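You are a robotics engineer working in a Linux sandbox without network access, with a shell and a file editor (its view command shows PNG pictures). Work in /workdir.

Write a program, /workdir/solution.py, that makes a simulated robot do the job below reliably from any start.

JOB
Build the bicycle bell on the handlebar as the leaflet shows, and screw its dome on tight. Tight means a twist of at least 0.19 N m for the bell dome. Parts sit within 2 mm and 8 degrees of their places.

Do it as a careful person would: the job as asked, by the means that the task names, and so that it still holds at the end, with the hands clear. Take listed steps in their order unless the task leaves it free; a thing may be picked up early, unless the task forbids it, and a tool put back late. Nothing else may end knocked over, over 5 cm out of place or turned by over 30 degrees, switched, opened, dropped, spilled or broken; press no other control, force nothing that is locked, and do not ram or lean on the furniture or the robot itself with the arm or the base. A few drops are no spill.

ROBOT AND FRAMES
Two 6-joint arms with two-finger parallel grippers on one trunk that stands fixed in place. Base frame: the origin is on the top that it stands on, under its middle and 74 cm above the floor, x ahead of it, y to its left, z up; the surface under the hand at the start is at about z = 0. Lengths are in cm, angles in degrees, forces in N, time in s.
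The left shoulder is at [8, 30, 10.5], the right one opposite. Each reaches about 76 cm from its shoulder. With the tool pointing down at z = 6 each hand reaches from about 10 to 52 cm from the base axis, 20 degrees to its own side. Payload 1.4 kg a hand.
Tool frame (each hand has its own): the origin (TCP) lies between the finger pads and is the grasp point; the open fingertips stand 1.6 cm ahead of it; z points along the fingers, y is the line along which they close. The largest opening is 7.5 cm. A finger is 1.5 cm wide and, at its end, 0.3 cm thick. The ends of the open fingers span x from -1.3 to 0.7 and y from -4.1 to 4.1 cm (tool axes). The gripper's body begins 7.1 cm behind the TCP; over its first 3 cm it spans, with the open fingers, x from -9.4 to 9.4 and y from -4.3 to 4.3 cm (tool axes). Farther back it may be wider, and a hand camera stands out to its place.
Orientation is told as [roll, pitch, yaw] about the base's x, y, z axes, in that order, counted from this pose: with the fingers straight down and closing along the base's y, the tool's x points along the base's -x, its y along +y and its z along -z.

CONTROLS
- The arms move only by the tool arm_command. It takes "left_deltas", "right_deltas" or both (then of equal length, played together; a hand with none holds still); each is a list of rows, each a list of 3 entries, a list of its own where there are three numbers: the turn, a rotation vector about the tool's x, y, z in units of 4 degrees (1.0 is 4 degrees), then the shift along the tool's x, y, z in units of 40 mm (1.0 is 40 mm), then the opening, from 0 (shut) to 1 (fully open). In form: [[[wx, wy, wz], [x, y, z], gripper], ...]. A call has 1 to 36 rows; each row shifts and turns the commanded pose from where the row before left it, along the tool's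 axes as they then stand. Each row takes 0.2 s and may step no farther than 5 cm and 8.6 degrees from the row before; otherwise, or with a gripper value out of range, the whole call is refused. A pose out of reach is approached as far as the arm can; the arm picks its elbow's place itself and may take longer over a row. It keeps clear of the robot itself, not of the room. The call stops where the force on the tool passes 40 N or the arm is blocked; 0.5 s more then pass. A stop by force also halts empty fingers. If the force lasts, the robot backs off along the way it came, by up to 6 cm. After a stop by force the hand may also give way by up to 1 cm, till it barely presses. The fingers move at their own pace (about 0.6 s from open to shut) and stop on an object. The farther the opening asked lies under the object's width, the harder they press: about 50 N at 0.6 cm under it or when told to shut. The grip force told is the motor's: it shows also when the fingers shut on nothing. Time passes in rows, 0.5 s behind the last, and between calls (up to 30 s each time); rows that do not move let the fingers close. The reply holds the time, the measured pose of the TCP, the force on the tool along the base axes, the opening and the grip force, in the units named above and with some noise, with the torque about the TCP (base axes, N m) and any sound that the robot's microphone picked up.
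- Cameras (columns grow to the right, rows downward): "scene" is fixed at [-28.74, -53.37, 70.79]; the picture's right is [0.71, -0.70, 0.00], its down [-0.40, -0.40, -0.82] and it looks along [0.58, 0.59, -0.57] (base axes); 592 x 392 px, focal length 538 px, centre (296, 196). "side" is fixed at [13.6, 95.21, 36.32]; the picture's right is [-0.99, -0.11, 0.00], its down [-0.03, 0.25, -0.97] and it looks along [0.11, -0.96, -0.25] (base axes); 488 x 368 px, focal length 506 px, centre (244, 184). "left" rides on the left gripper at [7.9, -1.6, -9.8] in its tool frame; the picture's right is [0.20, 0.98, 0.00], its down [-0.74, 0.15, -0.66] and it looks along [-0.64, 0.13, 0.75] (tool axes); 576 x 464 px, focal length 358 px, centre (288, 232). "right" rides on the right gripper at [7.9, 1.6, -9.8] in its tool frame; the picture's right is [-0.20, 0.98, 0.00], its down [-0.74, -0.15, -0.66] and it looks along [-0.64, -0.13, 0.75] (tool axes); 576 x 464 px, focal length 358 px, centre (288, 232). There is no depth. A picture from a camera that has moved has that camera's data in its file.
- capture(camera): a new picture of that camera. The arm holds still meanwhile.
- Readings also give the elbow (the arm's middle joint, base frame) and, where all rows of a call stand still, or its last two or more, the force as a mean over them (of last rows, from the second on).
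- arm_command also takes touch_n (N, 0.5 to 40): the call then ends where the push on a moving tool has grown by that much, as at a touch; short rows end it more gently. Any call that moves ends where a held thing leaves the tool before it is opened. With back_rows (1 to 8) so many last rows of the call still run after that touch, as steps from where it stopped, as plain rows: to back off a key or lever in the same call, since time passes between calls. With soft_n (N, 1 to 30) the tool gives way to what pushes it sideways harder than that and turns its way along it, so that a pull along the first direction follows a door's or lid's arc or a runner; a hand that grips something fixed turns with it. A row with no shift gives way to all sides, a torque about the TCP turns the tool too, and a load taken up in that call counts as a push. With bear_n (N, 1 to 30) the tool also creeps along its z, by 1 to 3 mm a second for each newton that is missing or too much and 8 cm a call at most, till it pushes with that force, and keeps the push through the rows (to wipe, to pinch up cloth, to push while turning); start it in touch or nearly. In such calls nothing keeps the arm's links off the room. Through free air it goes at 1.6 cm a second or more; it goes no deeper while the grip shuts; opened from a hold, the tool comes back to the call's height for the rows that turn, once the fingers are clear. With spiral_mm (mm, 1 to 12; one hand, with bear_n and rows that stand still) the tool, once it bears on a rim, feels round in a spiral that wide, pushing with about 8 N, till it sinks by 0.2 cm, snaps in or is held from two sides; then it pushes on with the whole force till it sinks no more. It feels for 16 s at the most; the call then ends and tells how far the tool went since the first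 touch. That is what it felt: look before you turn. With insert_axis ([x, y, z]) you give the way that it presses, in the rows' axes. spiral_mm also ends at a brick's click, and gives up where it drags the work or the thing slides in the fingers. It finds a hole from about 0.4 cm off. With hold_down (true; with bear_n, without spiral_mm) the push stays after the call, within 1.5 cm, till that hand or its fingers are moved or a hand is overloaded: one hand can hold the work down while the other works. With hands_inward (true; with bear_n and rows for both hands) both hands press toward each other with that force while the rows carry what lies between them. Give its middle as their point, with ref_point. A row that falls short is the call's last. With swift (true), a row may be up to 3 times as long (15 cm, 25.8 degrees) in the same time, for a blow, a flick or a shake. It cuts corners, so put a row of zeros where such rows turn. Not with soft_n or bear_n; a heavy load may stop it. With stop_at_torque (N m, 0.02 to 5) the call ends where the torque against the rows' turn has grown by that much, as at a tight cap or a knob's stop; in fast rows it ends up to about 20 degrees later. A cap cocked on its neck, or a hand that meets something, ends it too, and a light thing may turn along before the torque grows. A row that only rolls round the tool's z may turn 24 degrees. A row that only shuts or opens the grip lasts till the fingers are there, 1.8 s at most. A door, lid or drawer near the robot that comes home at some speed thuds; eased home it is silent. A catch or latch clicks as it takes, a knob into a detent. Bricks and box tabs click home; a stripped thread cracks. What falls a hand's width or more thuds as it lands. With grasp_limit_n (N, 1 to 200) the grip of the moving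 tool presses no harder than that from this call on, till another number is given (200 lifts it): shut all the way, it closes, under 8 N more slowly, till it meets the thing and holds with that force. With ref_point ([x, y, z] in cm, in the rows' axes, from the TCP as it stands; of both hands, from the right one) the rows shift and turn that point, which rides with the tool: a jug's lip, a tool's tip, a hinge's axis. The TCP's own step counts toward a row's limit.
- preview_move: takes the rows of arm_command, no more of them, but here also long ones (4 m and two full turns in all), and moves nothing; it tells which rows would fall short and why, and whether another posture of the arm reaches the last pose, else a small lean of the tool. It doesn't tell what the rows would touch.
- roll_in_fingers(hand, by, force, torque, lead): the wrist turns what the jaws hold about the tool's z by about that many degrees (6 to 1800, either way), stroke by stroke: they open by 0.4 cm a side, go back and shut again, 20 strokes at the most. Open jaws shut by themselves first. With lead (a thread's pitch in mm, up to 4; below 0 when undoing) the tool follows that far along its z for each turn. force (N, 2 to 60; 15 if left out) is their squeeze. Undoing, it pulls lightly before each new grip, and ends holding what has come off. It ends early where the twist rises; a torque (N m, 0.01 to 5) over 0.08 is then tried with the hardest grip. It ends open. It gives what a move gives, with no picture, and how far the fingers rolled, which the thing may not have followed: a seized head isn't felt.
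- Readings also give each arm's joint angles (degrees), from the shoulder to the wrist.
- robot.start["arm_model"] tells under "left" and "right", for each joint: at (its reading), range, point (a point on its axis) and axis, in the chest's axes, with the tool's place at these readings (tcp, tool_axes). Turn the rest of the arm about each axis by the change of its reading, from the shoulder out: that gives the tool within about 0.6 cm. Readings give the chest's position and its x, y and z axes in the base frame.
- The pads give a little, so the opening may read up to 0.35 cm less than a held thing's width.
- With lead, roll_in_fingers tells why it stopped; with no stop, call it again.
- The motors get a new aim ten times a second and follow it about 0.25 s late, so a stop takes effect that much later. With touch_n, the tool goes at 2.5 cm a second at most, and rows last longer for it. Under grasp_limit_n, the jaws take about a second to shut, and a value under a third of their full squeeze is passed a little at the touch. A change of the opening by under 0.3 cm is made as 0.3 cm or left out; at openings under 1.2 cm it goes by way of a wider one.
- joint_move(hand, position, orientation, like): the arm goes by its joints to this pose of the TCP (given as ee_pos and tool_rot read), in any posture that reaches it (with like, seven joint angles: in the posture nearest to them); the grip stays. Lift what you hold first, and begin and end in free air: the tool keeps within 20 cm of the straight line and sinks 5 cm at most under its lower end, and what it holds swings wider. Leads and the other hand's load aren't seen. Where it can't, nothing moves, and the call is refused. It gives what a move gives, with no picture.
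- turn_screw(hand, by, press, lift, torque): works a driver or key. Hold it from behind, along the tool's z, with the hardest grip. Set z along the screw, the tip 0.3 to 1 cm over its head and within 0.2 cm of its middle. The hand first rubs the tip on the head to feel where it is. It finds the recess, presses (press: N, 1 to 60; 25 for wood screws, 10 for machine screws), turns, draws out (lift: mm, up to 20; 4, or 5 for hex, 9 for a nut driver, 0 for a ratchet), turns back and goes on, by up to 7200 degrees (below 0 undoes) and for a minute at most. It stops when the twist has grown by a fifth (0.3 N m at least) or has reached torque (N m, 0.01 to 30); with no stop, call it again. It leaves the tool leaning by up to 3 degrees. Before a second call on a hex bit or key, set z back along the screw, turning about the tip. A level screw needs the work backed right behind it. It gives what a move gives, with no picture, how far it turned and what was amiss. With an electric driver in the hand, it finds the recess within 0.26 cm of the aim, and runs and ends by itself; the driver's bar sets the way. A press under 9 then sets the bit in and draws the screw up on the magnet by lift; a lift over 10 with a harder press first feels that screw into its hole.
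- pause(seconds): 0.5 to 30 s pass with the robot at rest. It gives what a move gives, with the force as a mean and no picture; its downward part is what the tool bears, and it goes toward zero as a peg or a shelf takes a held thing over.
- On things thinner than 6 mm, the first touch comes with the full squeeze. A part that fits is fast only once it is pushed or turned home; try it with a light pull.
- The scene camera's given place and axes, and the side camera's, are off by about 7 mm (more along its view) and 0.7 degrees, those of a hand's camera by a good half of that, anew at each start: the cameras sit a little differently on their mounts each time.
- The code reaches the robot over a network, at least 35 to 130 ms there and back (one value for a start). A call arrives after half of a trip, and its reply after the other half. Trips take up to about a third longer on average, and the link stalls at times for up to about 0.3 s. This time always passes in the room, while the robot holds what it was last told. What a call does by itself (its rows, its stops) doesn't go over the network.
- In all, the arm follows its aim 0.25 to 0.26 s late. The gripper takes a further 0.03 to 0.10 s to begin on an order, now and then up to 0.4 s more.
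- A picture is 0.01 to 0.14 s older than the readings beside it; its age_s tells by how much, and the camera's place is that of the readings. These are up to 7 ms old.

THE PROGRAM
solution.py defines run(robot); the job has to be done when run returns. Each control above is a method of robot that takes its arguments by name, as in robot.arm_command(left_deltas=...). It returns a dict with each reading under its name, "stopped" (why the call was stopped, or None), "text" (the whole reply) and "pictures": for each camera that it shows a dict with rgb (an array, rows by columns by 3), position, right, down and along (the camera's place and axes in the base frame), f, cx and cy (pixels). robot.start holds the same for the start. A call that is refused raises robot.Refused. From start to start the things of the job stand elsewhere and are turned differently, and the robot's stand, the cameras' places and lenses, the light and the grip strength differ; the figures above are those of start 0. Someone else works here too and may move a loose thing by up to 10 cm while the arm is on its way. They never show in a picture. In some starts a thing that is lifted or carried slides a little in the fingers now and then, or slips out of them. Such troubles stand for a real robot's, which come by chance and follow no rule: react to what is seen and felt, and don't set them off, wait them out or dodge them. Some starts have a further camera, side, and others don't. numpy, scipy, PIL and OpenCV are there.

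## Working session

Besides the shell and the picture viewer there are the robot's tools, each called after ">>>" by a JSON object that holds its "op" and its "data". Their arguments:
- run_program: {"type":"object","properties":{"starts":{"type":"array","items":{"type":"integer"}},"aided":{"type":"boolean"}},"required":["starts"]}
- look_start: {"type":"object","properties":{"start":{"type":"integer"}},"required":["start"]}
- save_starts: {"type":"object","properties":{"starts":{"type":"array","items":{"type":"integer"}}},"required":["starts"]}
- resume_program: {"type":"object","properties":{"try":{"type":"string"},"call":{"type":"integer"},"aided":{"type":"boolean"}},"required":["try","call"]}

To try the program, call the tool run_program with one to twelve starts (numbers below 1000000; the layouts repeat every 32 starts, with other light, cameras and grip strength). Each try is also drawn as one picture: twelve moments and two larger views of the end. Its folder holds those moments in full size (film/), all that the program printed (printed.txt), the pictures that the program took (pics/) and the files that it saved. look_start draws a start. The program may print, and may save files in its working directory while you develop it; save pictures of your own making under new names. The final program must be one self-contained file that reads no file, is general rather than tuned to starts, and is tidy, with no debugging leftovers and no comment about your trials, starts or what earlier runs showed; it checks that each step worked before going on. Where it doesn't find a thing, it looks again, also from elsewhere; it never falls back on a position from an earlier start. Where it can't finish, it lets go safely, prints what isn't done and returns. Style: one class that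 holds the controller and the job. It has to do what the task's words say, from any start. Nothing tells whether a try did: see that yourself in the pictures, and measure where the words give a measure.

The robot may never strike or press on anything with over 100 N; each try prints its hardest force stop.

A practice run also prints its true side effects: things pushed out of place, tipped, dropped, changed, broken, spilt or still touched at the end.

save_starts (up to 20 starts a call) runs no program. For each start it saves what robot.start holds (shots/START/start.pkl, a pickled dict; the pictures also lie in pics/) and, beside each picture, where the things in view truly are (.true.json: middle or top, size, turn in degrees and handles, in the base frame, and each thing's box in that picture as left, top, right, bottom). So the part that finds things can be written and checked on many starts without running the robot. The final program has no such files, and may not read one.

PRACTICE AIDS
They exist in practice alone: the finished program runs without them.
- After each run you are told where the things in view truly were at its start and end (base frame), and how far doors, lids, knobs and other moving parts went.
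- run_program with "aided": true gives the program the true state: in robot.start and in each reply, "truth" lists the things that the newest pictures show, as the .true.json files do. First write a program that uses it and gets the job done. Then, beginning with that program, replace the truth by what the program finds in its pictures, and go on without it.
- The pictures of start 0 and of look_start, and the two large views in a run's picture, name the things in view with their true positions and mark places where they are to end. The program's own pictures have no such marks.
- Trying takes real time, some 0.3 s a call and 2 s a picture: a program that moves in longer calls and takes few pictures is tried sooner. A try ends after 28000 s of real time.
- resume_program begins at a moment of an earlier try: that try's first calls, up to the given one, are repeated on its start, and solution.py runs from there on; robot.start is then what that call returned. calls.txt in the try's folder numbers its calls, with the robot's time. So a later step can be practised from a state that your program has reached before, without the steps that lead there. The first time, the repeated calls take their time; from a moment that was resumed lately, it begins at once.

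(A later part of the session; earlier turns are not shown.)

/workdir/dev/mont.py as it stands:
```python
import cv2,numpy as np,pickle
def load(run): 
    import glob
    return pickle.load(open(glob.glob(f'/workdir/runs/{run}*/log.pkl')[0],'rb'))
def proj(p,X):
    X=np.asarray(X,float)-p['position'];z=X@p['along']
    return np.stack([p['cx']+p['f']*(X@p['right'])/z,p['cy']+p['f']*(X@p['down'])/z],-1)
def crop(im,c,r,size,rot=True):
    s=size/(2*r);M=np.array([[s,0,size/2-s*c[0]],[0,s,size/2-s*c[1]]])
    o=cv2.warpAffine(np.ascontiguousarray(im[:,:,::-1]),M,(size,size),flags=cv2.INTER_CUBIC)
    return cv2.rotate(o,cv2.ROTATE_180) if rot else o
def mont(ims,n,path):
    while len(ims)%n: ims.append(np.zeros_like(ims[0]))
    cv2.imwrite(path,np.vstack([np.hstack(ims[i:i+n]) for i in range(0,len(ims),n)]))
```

```bash
cd /workdir; cat runs/028_start67/log.txt | cut -c1-220; echo; head -40 runs/028_start68/log.txt | cut -c1-220
```

```text
  26.0 #15 tight route [-0.52 -0.52 -0.52 -0.52 -0.85 -3.07]
  32.6 #16 tight route [-0.67 -0.67 -0.67 -0.67 -0.84 -3.32]
  54.0 #28 spotted gear 0.8 1.0 [-0.89 -0.3  -0.49 34.86 10.9   1.84]
  54.0 #28 spotted bridge 0.92 1.0 [-0.88 -2.09 83.67 28.48  3.89  1.82]
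  54.0 #28 spotted striker 0.83 1.0 [   0.64   -0.54 -156.8    19.5    17.74    0.04]
  54.0 #28 spotted lever 0.82 1.0 [ -0.38  -0.08  36.36  16.8  -17.9   -0.07]
  54.0 #28 spotted dome 0.48 0.77 [ -1.21   4.04  -4.45  36.1  -30.19  -0.15]
  54.0 #28 plan lever right stop 1 total 0.53 efforts 0.1 0.43 pick [  0.     0.   -38.64  16.88 -17.83   1.98] put [ -0.     0.   147.77  27.62 -16.68   9.28]
  54.0 #28 tight route [-2.45 -2.49 -2.66 -2.73 -3.27 -5.19]
  70.5 #30 hover lever [ 0.76  0.78 -0.89 -0.5  -0.1   0.01 -0.01  0.  ] 1.0 [-0.64 -0.14 -0.53  0.09 -0.11  0.1 ]
  76.2 #35 lower bears [-0.05 -0.03  0.18 -0.01  0.   -0.23] [0.26 0.2  0.01 0.7  1.8  4.5 ]
  77.1 #36 touch [ 0.    0.   -0.38] -0.24 drift [ 0.   0.   0.   0.   0.  -0.1]
  78.8 #38 close lever [0.58 0.63] 0.96 [-0.18  0.07 -0.24 -0.13 -0.01 -0.01]
  84.1 #44 lower free [ 0.07 -0.06  0.03  0.11  0.04  0.11]
  85.1 #45 grip 0.72 59.2 [-0.01 -0.   -0.07  0.11  0.06  0.11]
  86.8 #46 tight route [-3.49 -3.52 -3.63 -3.63 -4.17 -5.96]
   [47 arm_command] STOP stopped in row 19 (right hand): the held thing left the tool; the commanded pose is now the measured one []
  91.3 #47 TROUBLE the right arm was stopped: stopped in row 19 (right hand): the held thing left the tool; the commanded pose is now the measured one
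  94.0 #49 tight route [-1.89 -1.89 -1.89 -1.89 -1.89 -4.07]
  99.1 #51 spotted lever 0.8 1.0 [  0.21  -1.69 133.38  23.07 -22.43   0.  ]
  99.1 #51 plan lever right stop 1 total 0.53 efforts 0.16 0.37 pick [ -0.11  -8.    -1.6   22.94 -22.43   1.98] put [  6.13  -6.37  87.61  27.66 -16.84   9.28]
 103.0 #53 hover lever [ 0.77  0.77  0.74 -0.8  -0.1   0.    0.01  0.  ] 1.0 [ 0.78 -0.33  0.02  0.15  0.03 -0.03]
 108.8 #58 lower bears [ 0.07  0.19 -0.15 -0.08 -0.02 -0.32] [0.16 0.05 0.02 1.4  1.3  4.7 ]
 109.7 #59 touch [ 0.    0.   -0.31] -0.34 drift [0.   0.   0.   0.   0.   0.03]
 111.1 #61 close lever [0.54 0.54] 0.91 [-0.21 -0.24  0.23 -0.25  0.06 -0.  ]
 115.7 #66 lower free [ 0.08  0.18  0.01  0.02 -0.07 -0.03]
 116.7 #67 grip 0.7 58.9 [-0.02  0.18  0.19  0.03 -0.01 -0.04]
 118.5 #68 tight route [-1.17 -0.97 -1.06 -1.23 -1.23 -1.94]
 123.2 #71 anchor bell 0.41 0.73 [0.56 0.27 0.58 0.03 0.15 0.02]
 123.2 #71 hold lever [0.11 0.13] [-0.07  0.29 -3.93  0.06 -0.01  0.  ]
 123.2 #71 TROUBLE the lever has slipped
 127.3 #74 hold lever [0.12 0.15] [-0.28  0.49 -6.53  0.14 -0.08 -0.  ]

  25.0 #15 tight route [-0.53 -0.53 -0.53 -0.53 -0.85 -3.08]
  31.7 #16 tight route [-0.73 -0.73 -0.73 -0.73 -0.86 -3.37]
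  52.1 #28 spotted gear 0.79 1.0 [-0.32 -1.38  0.79 25.78 20.08  1.89]
  52.1 #28 spotted striker 0.84 1.0 [ -0.58   1.5  148.03  36.86  27.91  -0.  ]
  52.1 #28 spotted lever 0.83 1.0 [ -0.79   1.29 142.49  24.82  -5.98  -0.08]
  52.1 #28 spotted bridge 0.89 1.0 [-0.19 -0.77 63.53 17.52 15.94  1.96]
  52.1 #28 spotted dome 0.54 1.0 [ -0.91   2.22  -3.42  39.17 -31.5   -0.42]
  52.1 #28 plan lever left stop 1 total 0.96 efforts 0.21 0.75 pick [ -10.99   -2.19 -157.16   24.9    -5.87    1.98] put [ -5.31  -6.79 -75.94  28.53  -6.14   9.28]
  52.1 #28 tight route [-0.52 -0.52 -0.52 -0.52 -0.83 -3.02]
  71.6 #31 anchor bell 0.53 0.66 [-0.05  0.07 -0.23 -0.17 -0.16  0.17]
  71.6 #31 hover lever [ 0.39  0.39 -0.02  0.12  0.03  0.    0.    0.01] 0.77 [ 0.08  0.12 -0.2  -0.25  0.3   0.02]
  80.1 #33 spotted lever 0.87 0.7 [ -0.2    0.47 142.63  24.66  -5.84   0.26]
  80.1 #33 plan lever left stop 1 total 0.99 efforts 0.24 0.75 pick [ -10.98   -2.2  -157.02   24.96   -5.91    1.98] put [ -5.31  -6.79 -75.94  28.53  -6.14   9.28]
  87.3 #35 anchor bell 0.52 0.55 [ 0.07  0.08  0.07 -0.03 -0.06  0.2 ]
  87.3 #35 hover lever [ 0.43  0.43 -0.1  -0.29  0.17  0.02  0.01  0.02] 0.75 [-0.01 -0.24 -0.06 -0.28  0.34  0.02]
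  96.0 #37 spotted lever 0.87 0.75 [ -0.17   1.03 143.05  24.67  -5.9    0.35]
  96.0 #37 plan lever left stop 1 total 1.04 efforts 0.29 0.75 pick [ -10.95   -2.23 -156.6    25.03   -6.02    1.98] put [ -5.31  -6.79 -75.94  28.53  -6.14   9.28]
 103.2 #39 anchor bell 0.51 0.57 [-0.05  0.03  0.1  -0.08 -0.12  0.19]
 103.2 #39 hover lever [ 0.41  0.41 -0.04  0.04  0.02  0.    0.    0.  ] 0.73 [-0.04  0.05 -0.74 -0.37  0.48  0.01]
 111.7 #41 spotted lever 0.84 0.7 [ -0.17   0.5  142.77  24.6   -5.88   0.36]
 111.7 #41 plan lever left stop 1 total 0.99 efforts 0.23 0.75 pick [ -10.97   -2.21 -156.88   24.98   -6.      1.98] put [ -5.31  -6.79 -75.94  28.53  -6.14   9.28]
 118.0 #43 anchor bell 0.51 0.55 [-0.06  0.05  0.2  -0.04 -0.11  0.2 ]
 118.0 #43 hover lever [ 0.4   0.41 -0.37 -0.1   0.2   0.02  0.01  0.03] 0.73 [-0.16 -0.09 -0.54 -0.31  0.46  0.03]
 125.5 #45 spotted lever 0.83 0.67 [  0.25   1.34 142.61  24.52  -5.82   0.44]
 125.5 #45 plan lever left stop 1 total 0.97 efforts 0.22 0.75 pick [ -10.98   -2.2  -157.04   24.95   -5.98    1.98] put [ -5.31  -6.79 -75.94  28.53  -6.14   9.28]
 132.1 #47 anchor bell 0.49 0.56 [-0.07  0.03  0.26 -0.02 -0.07  0.18]
 132.1 #47 hover lever [ 0.39  0.38  0.03  0.08 -0.06 -0.   -0.   -0.  ] 0.72 [ 0.11  0.09 -0.4  -0.31  0.45  0.01]
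 140.8 #49 spotted lever 0.84 0.68 [ -0.43   0.06 142.64  24.59  -5.95   0.4 ]
 140.8 #49 plan lever left stop 1 total 0.98 efforts 0.23 0.75 pick [ -10.98   -2.2  -157.02   24.99   -6.08    1.98] put [ -5.31  -6.79 -75.94  28.53  -6.14   9.28]
 147.2 #51 anchor bell 0.51 0.56 [-0.08  0.02  0.18  0.   -0.09  0.17]
 147.2 #51 hover lever [ 0.42  0.42 -0.18 -0.06  0.09  0.01  0.    0.02] 0.7 [-0.05 -0.04 -0.28 -0.33  0.55  0.02]
 155.7 #53 spotted lever 0.84 0.66 [ -0.31   0.14 142.61  24.56  -5.96   0.43]
 155.7 #53 TROUBLE the lever could not be measured
 160.5 #57 spotted lever 0.84 0.65 [ -0.28   0.23 142.5   24.55  -5.88   0.35]
 160.5 #57 plan lever left stop 1 total 0.95 efforts 0.2 0.75 pick [ -10.99   -2.19 -157.16   24.91   -5.99    1.98] put [ -5.31  -6.79 -75.94  28.53  -6.14   9.28]
 166.7 #59 anchor bell 0.5 0.55 [-0.08  0.05  0.14 -0.04 -0.07  0.18]
 166.7 #59 hover lever [ 0.4   0.4  -0.25  0.09  0.04  0.01  0.    0.01] 0.73 [-0.03  0.06 -0.19 -0.25  0.45  0.02]
 173.0 #61 spotted lever 0.85 0.66 [ -0.1    0.46 142.69  24.59  -5.97   0.37]
 173.0 #61 plan lever left stop 1 total 0.96 efforts 0.21 0.75 pick [ -10.98   -2.2  -156.96   24.97   -6.09    1.98] put [ -5.31  -6.79 -75.94  28.53  -6.14   9.28]
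 179.4 #63 anchor bell 0.51 0.55 [ 0.01  0.03  0.07 -0.03 -0.08  0.18]
```

```bash
cd /workdir; cat runs/028_start66/log.txt | cut -c1-200 | grep -v "^ *\[" | head -150
```

```text
  25.1 #15 tight route [-0.52 -0.52 -0.52 -0.52 -0.85 -3.07]
  31.8 #16 tight route [-0.72 -0.72 -0.72 -0.72 -0.86 -3.36]
  52.2 #28 spotted lever 0.78 0.84 [-0.97  3.45 25.64 20.78 -9.7   0.1 ]
  52.2 #28 spotted bridge 0.92 0.9 [ -3.24  -2.65 111.84  20.17  11.65   2.11]
  52.2 #28 spotted gear 0.79 1.0 [ 1.21 -0.73  0.14 22.74 20.88  1.76]
  52.2 #28 spotted striker 0.68 0.97 [ 0.1  -0.9  88.78 35.51 -9.12  0.21]
  52.2 #28 spotted dome 0.64 1.0 [ -2.12   1.75  -3.87  32.36 -30.52  -0.3 ]
  52.2 #28 plan lever right stop 1 total 0.53 efforts 0.09 0.44 pick [  0.     0.   -34.36  20.86  -9.83   1.98] put [  0.     0.   161.94  28.06  -6.65   9.28]
  69.7 #30 hover lever [ 0.79  0.8  -0.62 -0.93  0.15  0.01 -0.01 -0.02] 1.0 [-0.29 -0.44  3.32  0.08  0.41 -0.02]
  75.8 #36 lower bears [-0.15  0.17 -0.01 -0.03 -0.03 -0.27] [0.22 0.01 0.01 0.9  2.8  5.8 ]
  76.5 #37 touch [-0.5   0.   -0.38] -0.29 drift [0.   0.   0.   0.   0.   0.02]
  80.1 #40 close lever [0.67 0.68] 0.93 [-0.26  0.35 -0.44 -0.17  0.13 -0.  ]
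  83.5 #44 lower free [-0.13  0.01  0.35 -0.11  0.06 -0.03]
  84.5 #45 grip 0.73 49.8 [-0.1  -0.14  0.05  0.02  0.02  0.04]
  95.9 #50 anchor bell 0.61 0.94 [ 0.29  0.15  0.03  0.02  0.11 -0.04]
  95.9 #50 hold lever [0.51 0.56] [-0.02  1.17 -0.54  0.13  0.01  0.01]
  95.9 #50 line up 3.3 [ 0.74  1.18 -0.66 -0.12  0.1  -0.02]
  97.3 #52 anchor bell 0.6 0.94 [-0.01  0.25 -0.2  -0.06 -0.07  0.01]
  97.3 #52 hold lever [0.54 0.56] [-0.03  0.83  0.29  0.    0.01  0.  ]
  97.3 #52 line up 3.3 [ 0.43  1.36 -0.02 -0.   -0.   -0.01]
  99.7 #55 anchor bell 0.57 0.92 [ 0.07 -0.01  0.14  0.05  0.02  0.04]
  99.7 #55 hold lever [0.47 0.5 ] [-0.03  0.75  0.07 -0.01 -0.01  0.  ]
  99.7 #55 line up 1.68 [0.39 0.56 0.33 0.04 0.02 0.1 ]
 107.2 #64 lower bears [-0.14  0.18 -0.03  0.05 -0.07 -0.16] [0.3  0.05 0.05 0.8  2.6  5.4 ]
 107.9 #66 anchor bell 0.52 0.92 [-0.03  0.12  0.2  -0.18  0.11 -0.03]
 107.9 #66 hold lever [0.49 0.49] [ 0.08  0.58 -1.54  0.02 -0.02  0.  ]
 107.9 #66 home? [-0.17  0.81 -1.37 -0.14  0.05 -0.21]
 111.3 #69 anchor bell 0.55 0.95 [-0.24  0.02 -0.13  0.11 -0.15  0.  ]
 111.3 #69 inspect lever 0.77 0.74 [ 1.37 -5.19  1.11  0.01  0.02 -0.  ]
 111.3 #69 plan gear left stop 1 total 0.57 efforts 0.14 0.43 pick [   9.41    3.91 -134.6    22.63   20.85    3.48] put [-4.13  7.28 59.03 30.17 -4.74  9.18]
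 120.4 #70 tight route [-1.48 -1.48 -1.5  -1.51 -1.67 -3.89]
 126.2 #72 anchor board 0.86 0.83 [ 0.01  0.07 -0.3   0.02 -0.18 -0.06]
 126.2 #72 hover gear [0.64 0.72 0.63 0.29 1.61 0.09 0.15 0.37] 1.0 [0.52 0.38 0.34 0.1  0.14 0.45]
 132.9 #79 lower bears [ 0.02  0.26 -0.31 -0.15  0.06  0.24] [0.26 0.1  0.   0.7  4.   3.6 ]
 133.9 #80 touch [ 0.    0.   -0.63] 0.2 drift [-0.01 -0.07  0.3   0.06  0.07 -0.42]
 135.2 #82 close gear [0.63 0.61] 1.0 [ 0.04 -0.01  0.05 -0.06 -0.09  0.  ]
 139.2 #87 lower free [ 0.07 -0.02 -0.18  0.09 -0.01  0.01]
 140.2 #88 grip 1.74 35.1 [ 0.07 -0.02 -0.09  0.05  0.04 -0.  ]
 149.2 #92 anchor bell 0.65 0.77 [ 0.32  0.41  0.01 -0.05 -0.06 -0.01]
 149.2 #92 hold gear [0.61 0.6 ] [-0.01  0.11 -0.01 -0.04 -0.01 -0.  ]
 149.2 #92 line up 3.3 [ 0.52  0.08  0.09  0.01 -0.06 -0.05]
 153.1 #97 anchor bell 0.62 0.71 [ 0.05  0.09 -0.28 -0.11 -0.09  0.11]
 153.1 #97 hold gear [0.62 0.62] [ 0.01  0.17 -0.07 -0.   -0.   -0.  ]
 153.1 #97 line up 1.68 [ 0.05 -0.1  -0.39 -0.16 -0.06  0.17]
 155.0 #100 anchor bell 0.64 0.71 [-0.03 -0.15  0.01 -0.05 -0.03  0.01]
 155.0 #100 hold gear [0.62 0.6 ] [ 0.02  0.11  0.02  0.    0.   -0.  ]
 155.0 #100 line up 1.68 [ 0.17 -0.19  0.02 -0.08 -0.04  0.04]
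 158.4 #105 anchor bell 0.61 0.69 [-0.1  -0.07  0.05  0.15  0.06  0.02]
 158.4 #105 hold gear [0.64 0.61] [ 0.03  0.17 -0.05  0.   -0.    0.  ]
 158.4 #105 line up 1.68 [ 0.29 -0.02 -0.04  0.07  0.11 -0.05]
 161.1 #109 anchor bell 0.64 0.71 [ 0.05  0.08  0.15  0.02  0.01 -0.06]
 161.1 #109 hold gear [0.61 0.59] [ 0.02  0.12 -0.05  0.01 -0.   -0.  ]
 161.1 #109 line up 1.68 [ 0.15  0.06 -0.03  0.04  0.03 -0.14]
 168.3 #118 lower bears [ 0.23  0.01 -0.03 -0.02  0.   -0.17] [0.25 0.07 0.06 0.5  1.7  6.  ]
 169.1 #120 anchor bell 0.63 0.71 [ 0.14 -0.17 -0.08 -0.01 -0.02 -0.01]
 169.1 #120 hold gear [0.55 0.57] [ 0.06  0.09 -0.02  0.    0.   -0.  ]
 169.1 #120 home? [ 0.48 -0.15 -0.03  0.02  0.03 -0.23]
 172.0 #123 anchor bell 0.62 0.79 [ 0.09  0.04 -0.12 -0.13  0.04 -0.05]
 172.0 #123 inspect gear 0.65 0.69 [ 0.12 -0.51  0.97 -0.01 -0.    0.07]
 172.0 #123 plan bridge right stop 1 total 0.99 efforts 0.24 0.76 pick [ 0.76 -3.95 21.84 20.17 11.63  3.7 ] put [  4.61  -2.05 131.88  29.11  -5.83   9.8 ]
 182.5 #126 anchor board 0.66 0.89 [ 0.06 -0.    0.03 -0.49  0.3   0.38]
 182.5 #126 hover bridge [ 0.92  0.94  1.03 -2.6  -0.    0.02  0.01 -0.01] 1.0 [ 0.26 -0.57  0.07  0.07  0.1  -0.01]
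 191.8 #136 lower bears [-0.33  0.15 -0.17 -0.09 -0.01 -0.12] [ 0.01  0.03 -0.01  2.8   2.6   5.4 ]
 192.7 #137 touch [ 0.    0.   -0.86] -0.37 drift [-0.06  0.   -0.03  0.49 -0.29 -0.36]
 194.3 #139 close bridge [0.65 0.86] 1.0 [ 1.72  9.95  4.69 -0.33 -0.11 -0.01]
 198.5 #144 lower free [ 0.11 -0.23 -0.27  0.06  0.11  0.05]
 199.9 #145 grip 3.38 49.9 [ 0.11 -0.24 -0.37  0.07  0.11  0.05]
 206.6 #149 anchor bell 0.51 0.83 [ 0.59  0.55 -0.2   0.    0.1   0.02]
 206.6 #149 hold bridge [0.71 0.73] [-0.12  0.52  1.45 -0.05 -0.02  0.  ]
 206.6 #149 line up 3.3 [ 1.08  0.9   1.15 -0.03 -0.02 -0.04]
 210.5 #154 anchor bell 0.38 0.68 [ 0.05 -0.14  0.03 -0.06  0.03 -0.03]
 210.5 #154 hold bridge [0.58 0.6 ] [-0.04  0.45  0.21 -0.01 -0.    0.  ]
 210.5 #154 line up 1.68 [ 0.33  0.12  0.25 -0.05  0.06 -0.04]
 211.6 #156 anchor bell 0.41 0.69 [-0.01 -0.02  0.03 -0.02  0.01 -0.03]
 211.6 #156 hold bridge [0.58 0.6 ] [-0.02  0.29 -0.06  0.   -0.    0.  ]
 211.6 #156 line up 1.68 [ 0.4   0.02  0.21  0.    0.02 -0.03]
 213.5 #158 lower bears [-0.31 -0.   -0.22  0.03 -0.05 -0.76] [0.14 0.01 1.5  4.  ]
 214.3 #160 anchor bell 0.42 0.7 [-0.06  0.07  0.05  0.   -0.03 -0.  ]
 214.3 #160 hold bridge [0.57 0.64] [-0.02  0.3   0.06 -0.    0.    0.  ]
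 214.3 #160 home? [-0.07  0.33 -0.11  0.04 -0.07 -0.79]
 218.5 #165 anchor bell 0.47 0.84 [-0.22 -0.05  0.2  -0.07  0.08 -0.01]
 218.5 #165 hold bridge [0.73 0.75] [ 0.05 -0.96  0.15 -0.01  0.03 -0.  ]
 218.5 #165 line up 3.3 [-0.94 -0.76  0.21 -0.06  0.07  0.05]
 222.4 #170 anchor bell 0.44 0.69 [ 0.15 -0.08 -0.03  0.01 -0.04 -0.03]
 222.4 #170 hold bridge [0.77 0.77] [ 0.05 -0.28  0.11 -0.01  0.01 -0.  ]
 222.4 #170 line up 1.68 [-0.15 -0.13  0.05  0.03 -0.05 -0.01]
 227.6 #176 lower bears [-0.15  0.15 -0.14  0.01 -0.09 -0.06] [0.19 0.12 0.03 1.8  2.   3.8 ]
 228.3 #178 anchor bell 0.33 0.71 [-0.34 -0.15  0.01 -0.03 -0.02  0.06]
 228.3 #178 hold bridge [0.75 0.75] [ 0.02 -0.33 -0.26  0.01  0.01 -0.  ]
 228.3 #178 home? [-0.69 -0.28 -0.49  0.02 -0.07 -0.02]
 231.2 #181 anchor bell 0.41 0.8 [ 0.17  0.4  -0.11  0.04 -0.04  0.02]
 231.2 #181 inspect bridge 0.66 0.79 [-1.47 -0.04 -2.38  0.01  0.01  0.02]
 231.2 #182 anchor bell 0.4 0.81 [ 0.04  0.05 -0.03 -0.    0.01 -0.02]
 231.2 #182 inspect lever 0.72 0.51 [ 0.75 -3.38  1.62  0.01  0.02  0.01]
 231.2 #182 plan striker right stop 1 total 0.38 efforts 0.1 0.28 pick [-0.04 -4.   -1.22 35.52 -9.38  2.49] put [-0.03 -4.   -0.87 30.01 -6.29 10.19]
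 239.2 #184 anchor bell 0.56 0.47 [ 0.07 -0.04 -0.14 -0.01  0.26 -0.24]
 239.2 #184 hover striker [ 0.79  0.76  0.15 -1.76  0.25 -0.03  0.02  0.08] 0.5 [0.04 0.04 0.46 0.15 0.08 0.03]
 245.4 #190 lower bears [ 0.05  0.12  0.11 -0.09  0.01 -0.17] [ 0.16 -0.02  0.03  3.7   2.2   4.7 ]
 246.2 #191 touch [ 0.    0.   -0.86] -0.2 drift [-0.07  0.04  0.14 -0.01 -0.34  0.22]
 247.7 #193 close striker [0.8  0.81] 0.17 [ 0.01 -0.02 -0.76 -0.18  0.06 -0.  ]
 253.2 #200 lower free [-0.04 -0.27  0.16  0.04  0.02  0.07]
 254.7 #201 grip 4.13 49.2 [-0.03 -0.07  0.05  0.06 -0.03  0.14]
 261.3 #205 anchor bell 0.62 0.73 [-0.11 -0.42 -0.02 -0.04  0.29 -0.12]
 261.3 #205 hold striker [0.6 0.6] [ 0.12 -1.42 -1.55  0.07 -0.   -0.  ]
 261.3 #205 line up 3.3 [ 0.15  1.2  -1.63 -0.01  0.28 -0.24]
 262.6 #207 anchor bell 0.61 0.7 [ 0.03  0.19 -0.36  0.06 -0.11  0.02]
 262.6 #207 hold striker [0.62 0.62] [-0.02 -0.63 -0.13 -0.    0.   -0.  ]
 262.6 #207 line up 3.3 [ 0.08  0.86 -0.89  0.03 -0.06  0.18]
 266.2 #212 anchor bell 0.62 0.69 [-0.01 -0.15  0.06  0.02 -0.    0.02]
 266.2 #212 hold striker [0.63 0.63] [-0.06 -0.07 -0.05 -0.    0.   -0.  ]
 266.2 #212 line up 3.15 [ 0.11 -0.31  0.34 -0.04  0.07  0.12]
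 269.8 #217 anchor bell 0.63 0.7 [ 0.    0.03  0.01  0.02  0.02 -0.01]
 269.8 #217 hold striker [0.63 0.63] [-0.06 -0.22 -0.01 -0.01  0.   -0.  ]
 269.8 #217 line up 3.15 [-0.24  0.24  0.13 -0.1   0.05 -0.03]
 273.3 #222 anchor bell 0.62 0.7 [ 0.02 -0.06  0.08 -0.05  0.02  0.01]
 273.3 #222 hold striker [0.61 0.61] [-0.03 -0.31 -0.01 -0.01 -0.   -0.  ]
 273.3 #222 line up 3.15 [-0.14  0.39  0.1  -0.12  0.03 -0.1 ]
 276.1 #226 anchor bell 0.61 0.68 [-0.08  0.09  0.09 -0.02  0.03 -0.02]
 276.1 #226 hold striker [0.63 0.63] [-0.04 -0.14  0.01  0.    0.   -0.  ]
 276.1 #226 line up 3.15 [0.13 0.01 0.12 0.01 0.06 0.11]
 279.7 #231 anchor bell 0.62 0.69 [-0.09 -0.01 -0.19  0.05 -0.11 -0.01]
 279.7 #231 hold striker [0.63 0.62] [-0.03 -0.14 -0.08 -0.    0.   -0.  ]
 279.7 #231 line up 3.15 [ 0.11 -0.06  0.16 -0.01 -0.02  0.1 ]
 290.9 #245 lower bears [ 0.01  0.04  0.05 -0.01  0.01 -0.08] [ 0.07  0.16  0.03 -0.5   2.6   5.  ]
 291.7 #247 anchor bell 0.52 0.67 [-0.01  0.1   0.01 -0.03  0.05  0.03]
 291.7 #247 hold striker [0.67 0.68] [-0.05 -1.15  0.54 -0.01  0.   -0.  ]
 291.7 #247 home? [-0.03  1.29  0.61 -0.01  0.04 -0.09]
 294.7 #250 anchor bell 0.61 0.74 [-0.03 -0.16 -0.01 -0.02 -0.06  0.  ]
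 294.7 #250 inspect striker 0.71 0.93 [ 1.98 -1.22  0.32 -0.01 -0.02  0.12]
 294.7 #250 plan dome right stop 1 total 0.33 efforts 0.09 0.24 pick [  0.    -0.   -93.9   32.19 -30.47   2.  ] put [  0.     0.   149.13  29.98  -6.26  10.1 ]
 301.4 #252 hover dome [ 0.57  0.54 -0.71  1.35  8.09 -0.03 -0.04 -0.06] 1.0 [-1.44  0.93 -8.76  0.15 -0.18 -0.3 ]
 306.8 #257 lower bears [-0.14  0.22  0.07 -0.05 -0.02 -0.17] [0.32 0.06 0.01 0.   1.9  3.6 ]
 307.6 #258 touch [ 0.   0.  -0.4] -0.17 drift [0.  0.  0.  0.  0.  0.3]
 308.9 #260 close dome [0.61 0.66] 1.0 [ 0.18 -0.3   1.9   0.    0.14 -0.02]
 312.9 #265 lower free [-0.02 -0.09  0.17  0.01  0.02 -0.03]
 314.6 #266 grip 5.59 49.5 [-0.1   0.12 -0.33 -0.03 -0.02 -0.06]
 328.2 #271 anchor bell 0.47 0.55 [ 0.41  0.33  0.11 -0.06  0.18 -0.06]
 328.2 #271 hold dome [0.62 0.64] [0.02 0.03 0.   0.06 0.01 0.02]
 328.2 #271 line up 3.3 [ 0.5   0.3   0.05 -0.08  0.22  0.17]
 329.3 #273 anchor bell 0.43 0.56 [ 0.04 -0.36 -0.24 -0.06 -0.04 -0.01]
 329.3 #273 hold dome [0.63 0.68] [ 0.02  0.08 -0.   -0.    0.    0.02]
 329.3 #273 line up 3.3 [ 0.23 -0.   -0.39 -0.1   0.04  0.03]
 333.3 #278 anchor bell 0.39 0.51 [-0.39 -0.57 -0.09 -0.01  0.01 -0.  ]
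 333.3 #278 hold dome [0.66 0.66] [ 0.01  0.03 -0.    0.    0.    0.01]
 333.3 #278 line up 1.7 [-0.27 -0.59 -0.18  0.    0.05  0.11]
 338.6 #284 lower bears [ 0.02  0.39 -0.01 -0.06 -0.02 -0.13] [ 0.07  0.03  0.02 -0.7   1.7   4.4 ]
 343.7 #287 start [-0.06  0.03  0.08] [-1.7, -0.5, 5.7] [0.05, -0.09, 0.03]
 351.3 #297 fast 10 0.13 -5.5
 366.4 #303 stroke 336 [-1.2, -1.0, -0.6] [0.06, -0.2, 0.03]
 384.8 #308 stroke 574 [-0.8, 0.9, 0.0] [-0.09, 0.0, 0.06]
```

```bash
cd /workdir/dev; cat shw.py crops.py calls.py seats.sh res.sh logged.py ed.py
```

```text
# python shw.py RUN first last [cols] : overlay tiles by index
import sys,cv2,numpy as np,glob
T=[]
for f in sorted(glob.glob(f'/workdir/runs/{sys.argv[1]}/show*.png'),key=lambda f:int(f.split('show')[-1][:-4])):
    im=cv2.imread(f);T+=[im[r:r+300,c:c+300] for r in range(0,im.shape[0],300) for c in range(0,im.shape[1],300)]
T=T[int(sys.argv[2]):int(sys.argv[3])];n=int(sys.argv[4]) if len(sys.argv)>4 else 6
T+=[0*T[0]]*(-len(T)%n)
cv2.imwrite('/tmp/a.png',np.vstack([np.hstack(T[i:i+n]) for i in range(0,len(T),n)]))
# python crops.py RUN:call[,call..] ... : enlarged crops round the fingertips
import sys,pickle,numpy as np,cv2
from mont import mont
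ims=[]
for a in sys.argv[1:]:
    run,ns=a.split(':');st,C=pickle.load(open(f'/workdir/runs/{run}/calls.pkl','rb'))
    off=int(open(f'/workdir/runs/{run}/calls.txt').read().strip().split('\n')[-1].split()[0])-len(C)
    for n in map(int,ns.split(',')):
        _,kw,o=C[n-1-off];h=kw['camera'];rgb=o['pictures'][h]['rgb'];cx=288;cy=200
        im=((rgb/255.)**.7*255).astype(np.uint8)[cy-110:cy+90,cx-100:cx+100][::-1,::-1,::-1]
        im=cv2.resize(im,(450,450),interpolation=cv2.INTER_CUBIC);cv2.putText(im,f'{run[-2:]} #{n}',(3,14),0,.5,(0,255,255));ims.append(im)
ims+=[0*ims[0]]*(-len(ims)%4)
cv2.imwrite('/tmp/a.png',np.vstack([np.hstack(ims[i:i+4]) for i in range(0,len(ims),4)]))
import pickle,sys,numpy as np,glob
np.set_printoptions(linewidth=220,suppress=True,precision=2)
st,C=pickle.load(open(glob.glob(f'/workdir/runs/{sys.argv[1]}*/calls.pkl')[0],'rb'))
for i in range(int(sys.argv[2]),min(int(sys.argv[3]),len(C))+1):
    n,kw,o=C[i-1]
    if n=='capture': print(i,n,kw['camera']);continue
    h=kw.get('hand') or ('left' if 'left_deltas' in kw else 'right');r=kw.get(h+'_deltas',[[[0]*3,[0]*3,0]])
    print(i,n[:4],h[0],len(r),np.sum([x[1] for x in r],0)*4,{k:v for k,v in kw.items() if 'deltas' not in k and k!='insert_axis'},o['time_s'],np.array(o[h+'_ee_pos']),np.array(o[h+'_tool_rot']),'F',np.array(o[h+'_force']),'T',np.array(o[h+'_wrist_torque']),o[h+'_gripper_width'],o[h+'_finger_force'],o['stopped'] or '')
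for d in "$@"; do echo "== $d"; grep -h "plan \|spiral\|home?\|inspect\|TROUBLE\| start \|twists\|lower bears" /workdir/runs/$d/log.txt | awk '/lower bears/{l=$0;next} /spiral|home\?| start /{if(l){sub(/\] \[.*/,"]",l);print l};l=""} /plan /{sub(/total.*/,"")} {print}' | cut -c8-130 | sed 's/  */ /g' | grep -v "not found"; done
# sh res.sh 020_start59 252 -> build a resuming solution, print the call to resume from
sed "s/RUN/$1/;s/NUM/$2/" e_res.py > /tmp/e_res.py; python build.py /tmp/e_res.py; head -$2 ../runs/$1/calls.txt | grep -v capture | tail -1
import pickle,time,cv2,numpy as np
from types import SimpleNamespace as NS
from mont import mont
from geo import overlay
class Logged:
    """dev wrapper: keeps every capture with the reading before it"""
    def __init__(s,r,G=None): s.r=r;s.start=r.start;s.last=r.start;s.log=[];s.Refused=r.Refused;s.tag='';s.truth=None;s.n=0;s.G=G;s.ims=[];s.calls=[]
    def __getattr__(s,name):
        def call(**kw):
            out=getattr(s.r,name)(**kw);s.n+=1
            s.calls.append((name,kw,{k:v for k,v in out.items()}))
            if name=='capture':
                s.truth=out.get('truth');s.rgb=out['pictures'][kw['camera']]['rgb']
            elif name!='preview_move':
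                s.last=out;notes=[l for l in out['text'].split('\n') if l.split(':')[0] not in out and l.strip()]
                if notes or out['stopped']: s.say(f'   [{s.n} {name}]','STOP' if 'torque grew' not in str(out['stopped']) else '',out['stopped'],notes)
            return out
        return call
    def say(s,*a):
        print(*a,file=open('log.txt','a'))
        if a[1] in ('TROUBLE','STOP'): print(*a)
    def show(s,pic,things,label):
        G=s.G;placed=[(G['SHAPES'][n],T) for n,T in things];pts=[]
        for i,(m,T) in enumerate(placed):
            pts.append((G['edges'](m,T,pic,placed[:i]+placed[i+1:],stride=3).pixels,(0,255,0) if i==0 else (255,0,255)))
        c=G['carry'](things[0][1],placed[0][0].corners).mean(0)
        im=overlay(NS(rgb=((s.rgb/255.)**.7*255).astype(np.uint8)),pts,300,centre=G['project'](pic,c),r=3.8*pic.f/np.linalg.norm(c-pic.T[:3,3]))
        cv2.putText(im,f'{s.n} {label} {things[0][0]}',(3,14),0,.5,(0,255,255));s.ims.append(im)
    def snapshot(s,b): pickle.dump({k:v for k,v in vars(b).items() if k!='robot'},open(f'state{s.n}.pkl','wb'))
    def save(s):
        pickle.dump((s.start,s.calls),open('calls.pkl','wb'))
        for k in range(0,len(s.ims),24): mont(s.ims[k:k+24],6,f'show{k//24}.png')

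def resumed(robot,G,path):
    r=Logged(robot,G);r.n=int(path.split('state')[-1][:-4]);b=object.__new__(G['BellBuilder']);vars(b).update(pickle.load(open(path,'rb')));b.robot=r
    return b
"""edit helpers: meth(name,text) replaces/adds a method in p5, sub(file,old,new)"""
import re,glob
def path(k): return glob.glob(f'/workdir/dev/p{k}_*.py')[0]
def sub(k,old,new,count=1):
    s=open(path(k)).read();assert old in s,('missing',old);open(path(k),'w').write(s.replace(old,new) if count==0 else s.replace(old,new,count))
def span(s,name,ind):
    m=re.search(rf'^{ind}def {name}\(',s,re.M)
    if not m: return None
    n=re.search(rf'\n\n+(?={ind}(def |# -- )|\S)',s[m.start():])
    return m.start(),m.start()+(n.start() if n else len(s)-m.start())
def meth(text,after=None,k=5):
    text=text.strip('\n');ind=text[:len(text)-len(text.lstrip())];name=re.search(r'def (\w+)',text).group(1)
    s=open(path(k)).read();sp=span(s,name,ind)
    if sp: s=s[:sp[0]]+text+s[sp[1]:]
    else: e=span(s,after,ind)[1];s=s[:e]+('\n\n' if ind else '\n\n\n')+text+s[e:]
    open(path(k),'w').write(s)
def drop(name,k=5,ind='    '):
    s=open(path(k)).read();a,b=span(s,name,ind);open(path(k),'w').write(s[:a].rstrip('\n')+s[b:])
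```

```bash
cd /workdir/dev; python crops.py 028_start67:30,38,53,61,71,74 028_start68:31,33; ls ../runs/028_start67/pics | tail -22
```

```text
027_right.json
027_right.png
030_right.json
030_right.png
033_right.json
033_right.png
035_right.json
035_right.png
038_right.json
038_right.png
047_right.json
047_right.png
064_right.json
064_right.png
066_right.json
066_right.png
076_right.json
076_right.png
087_right.json
087_right.png
091_right.json
091_right.png
```

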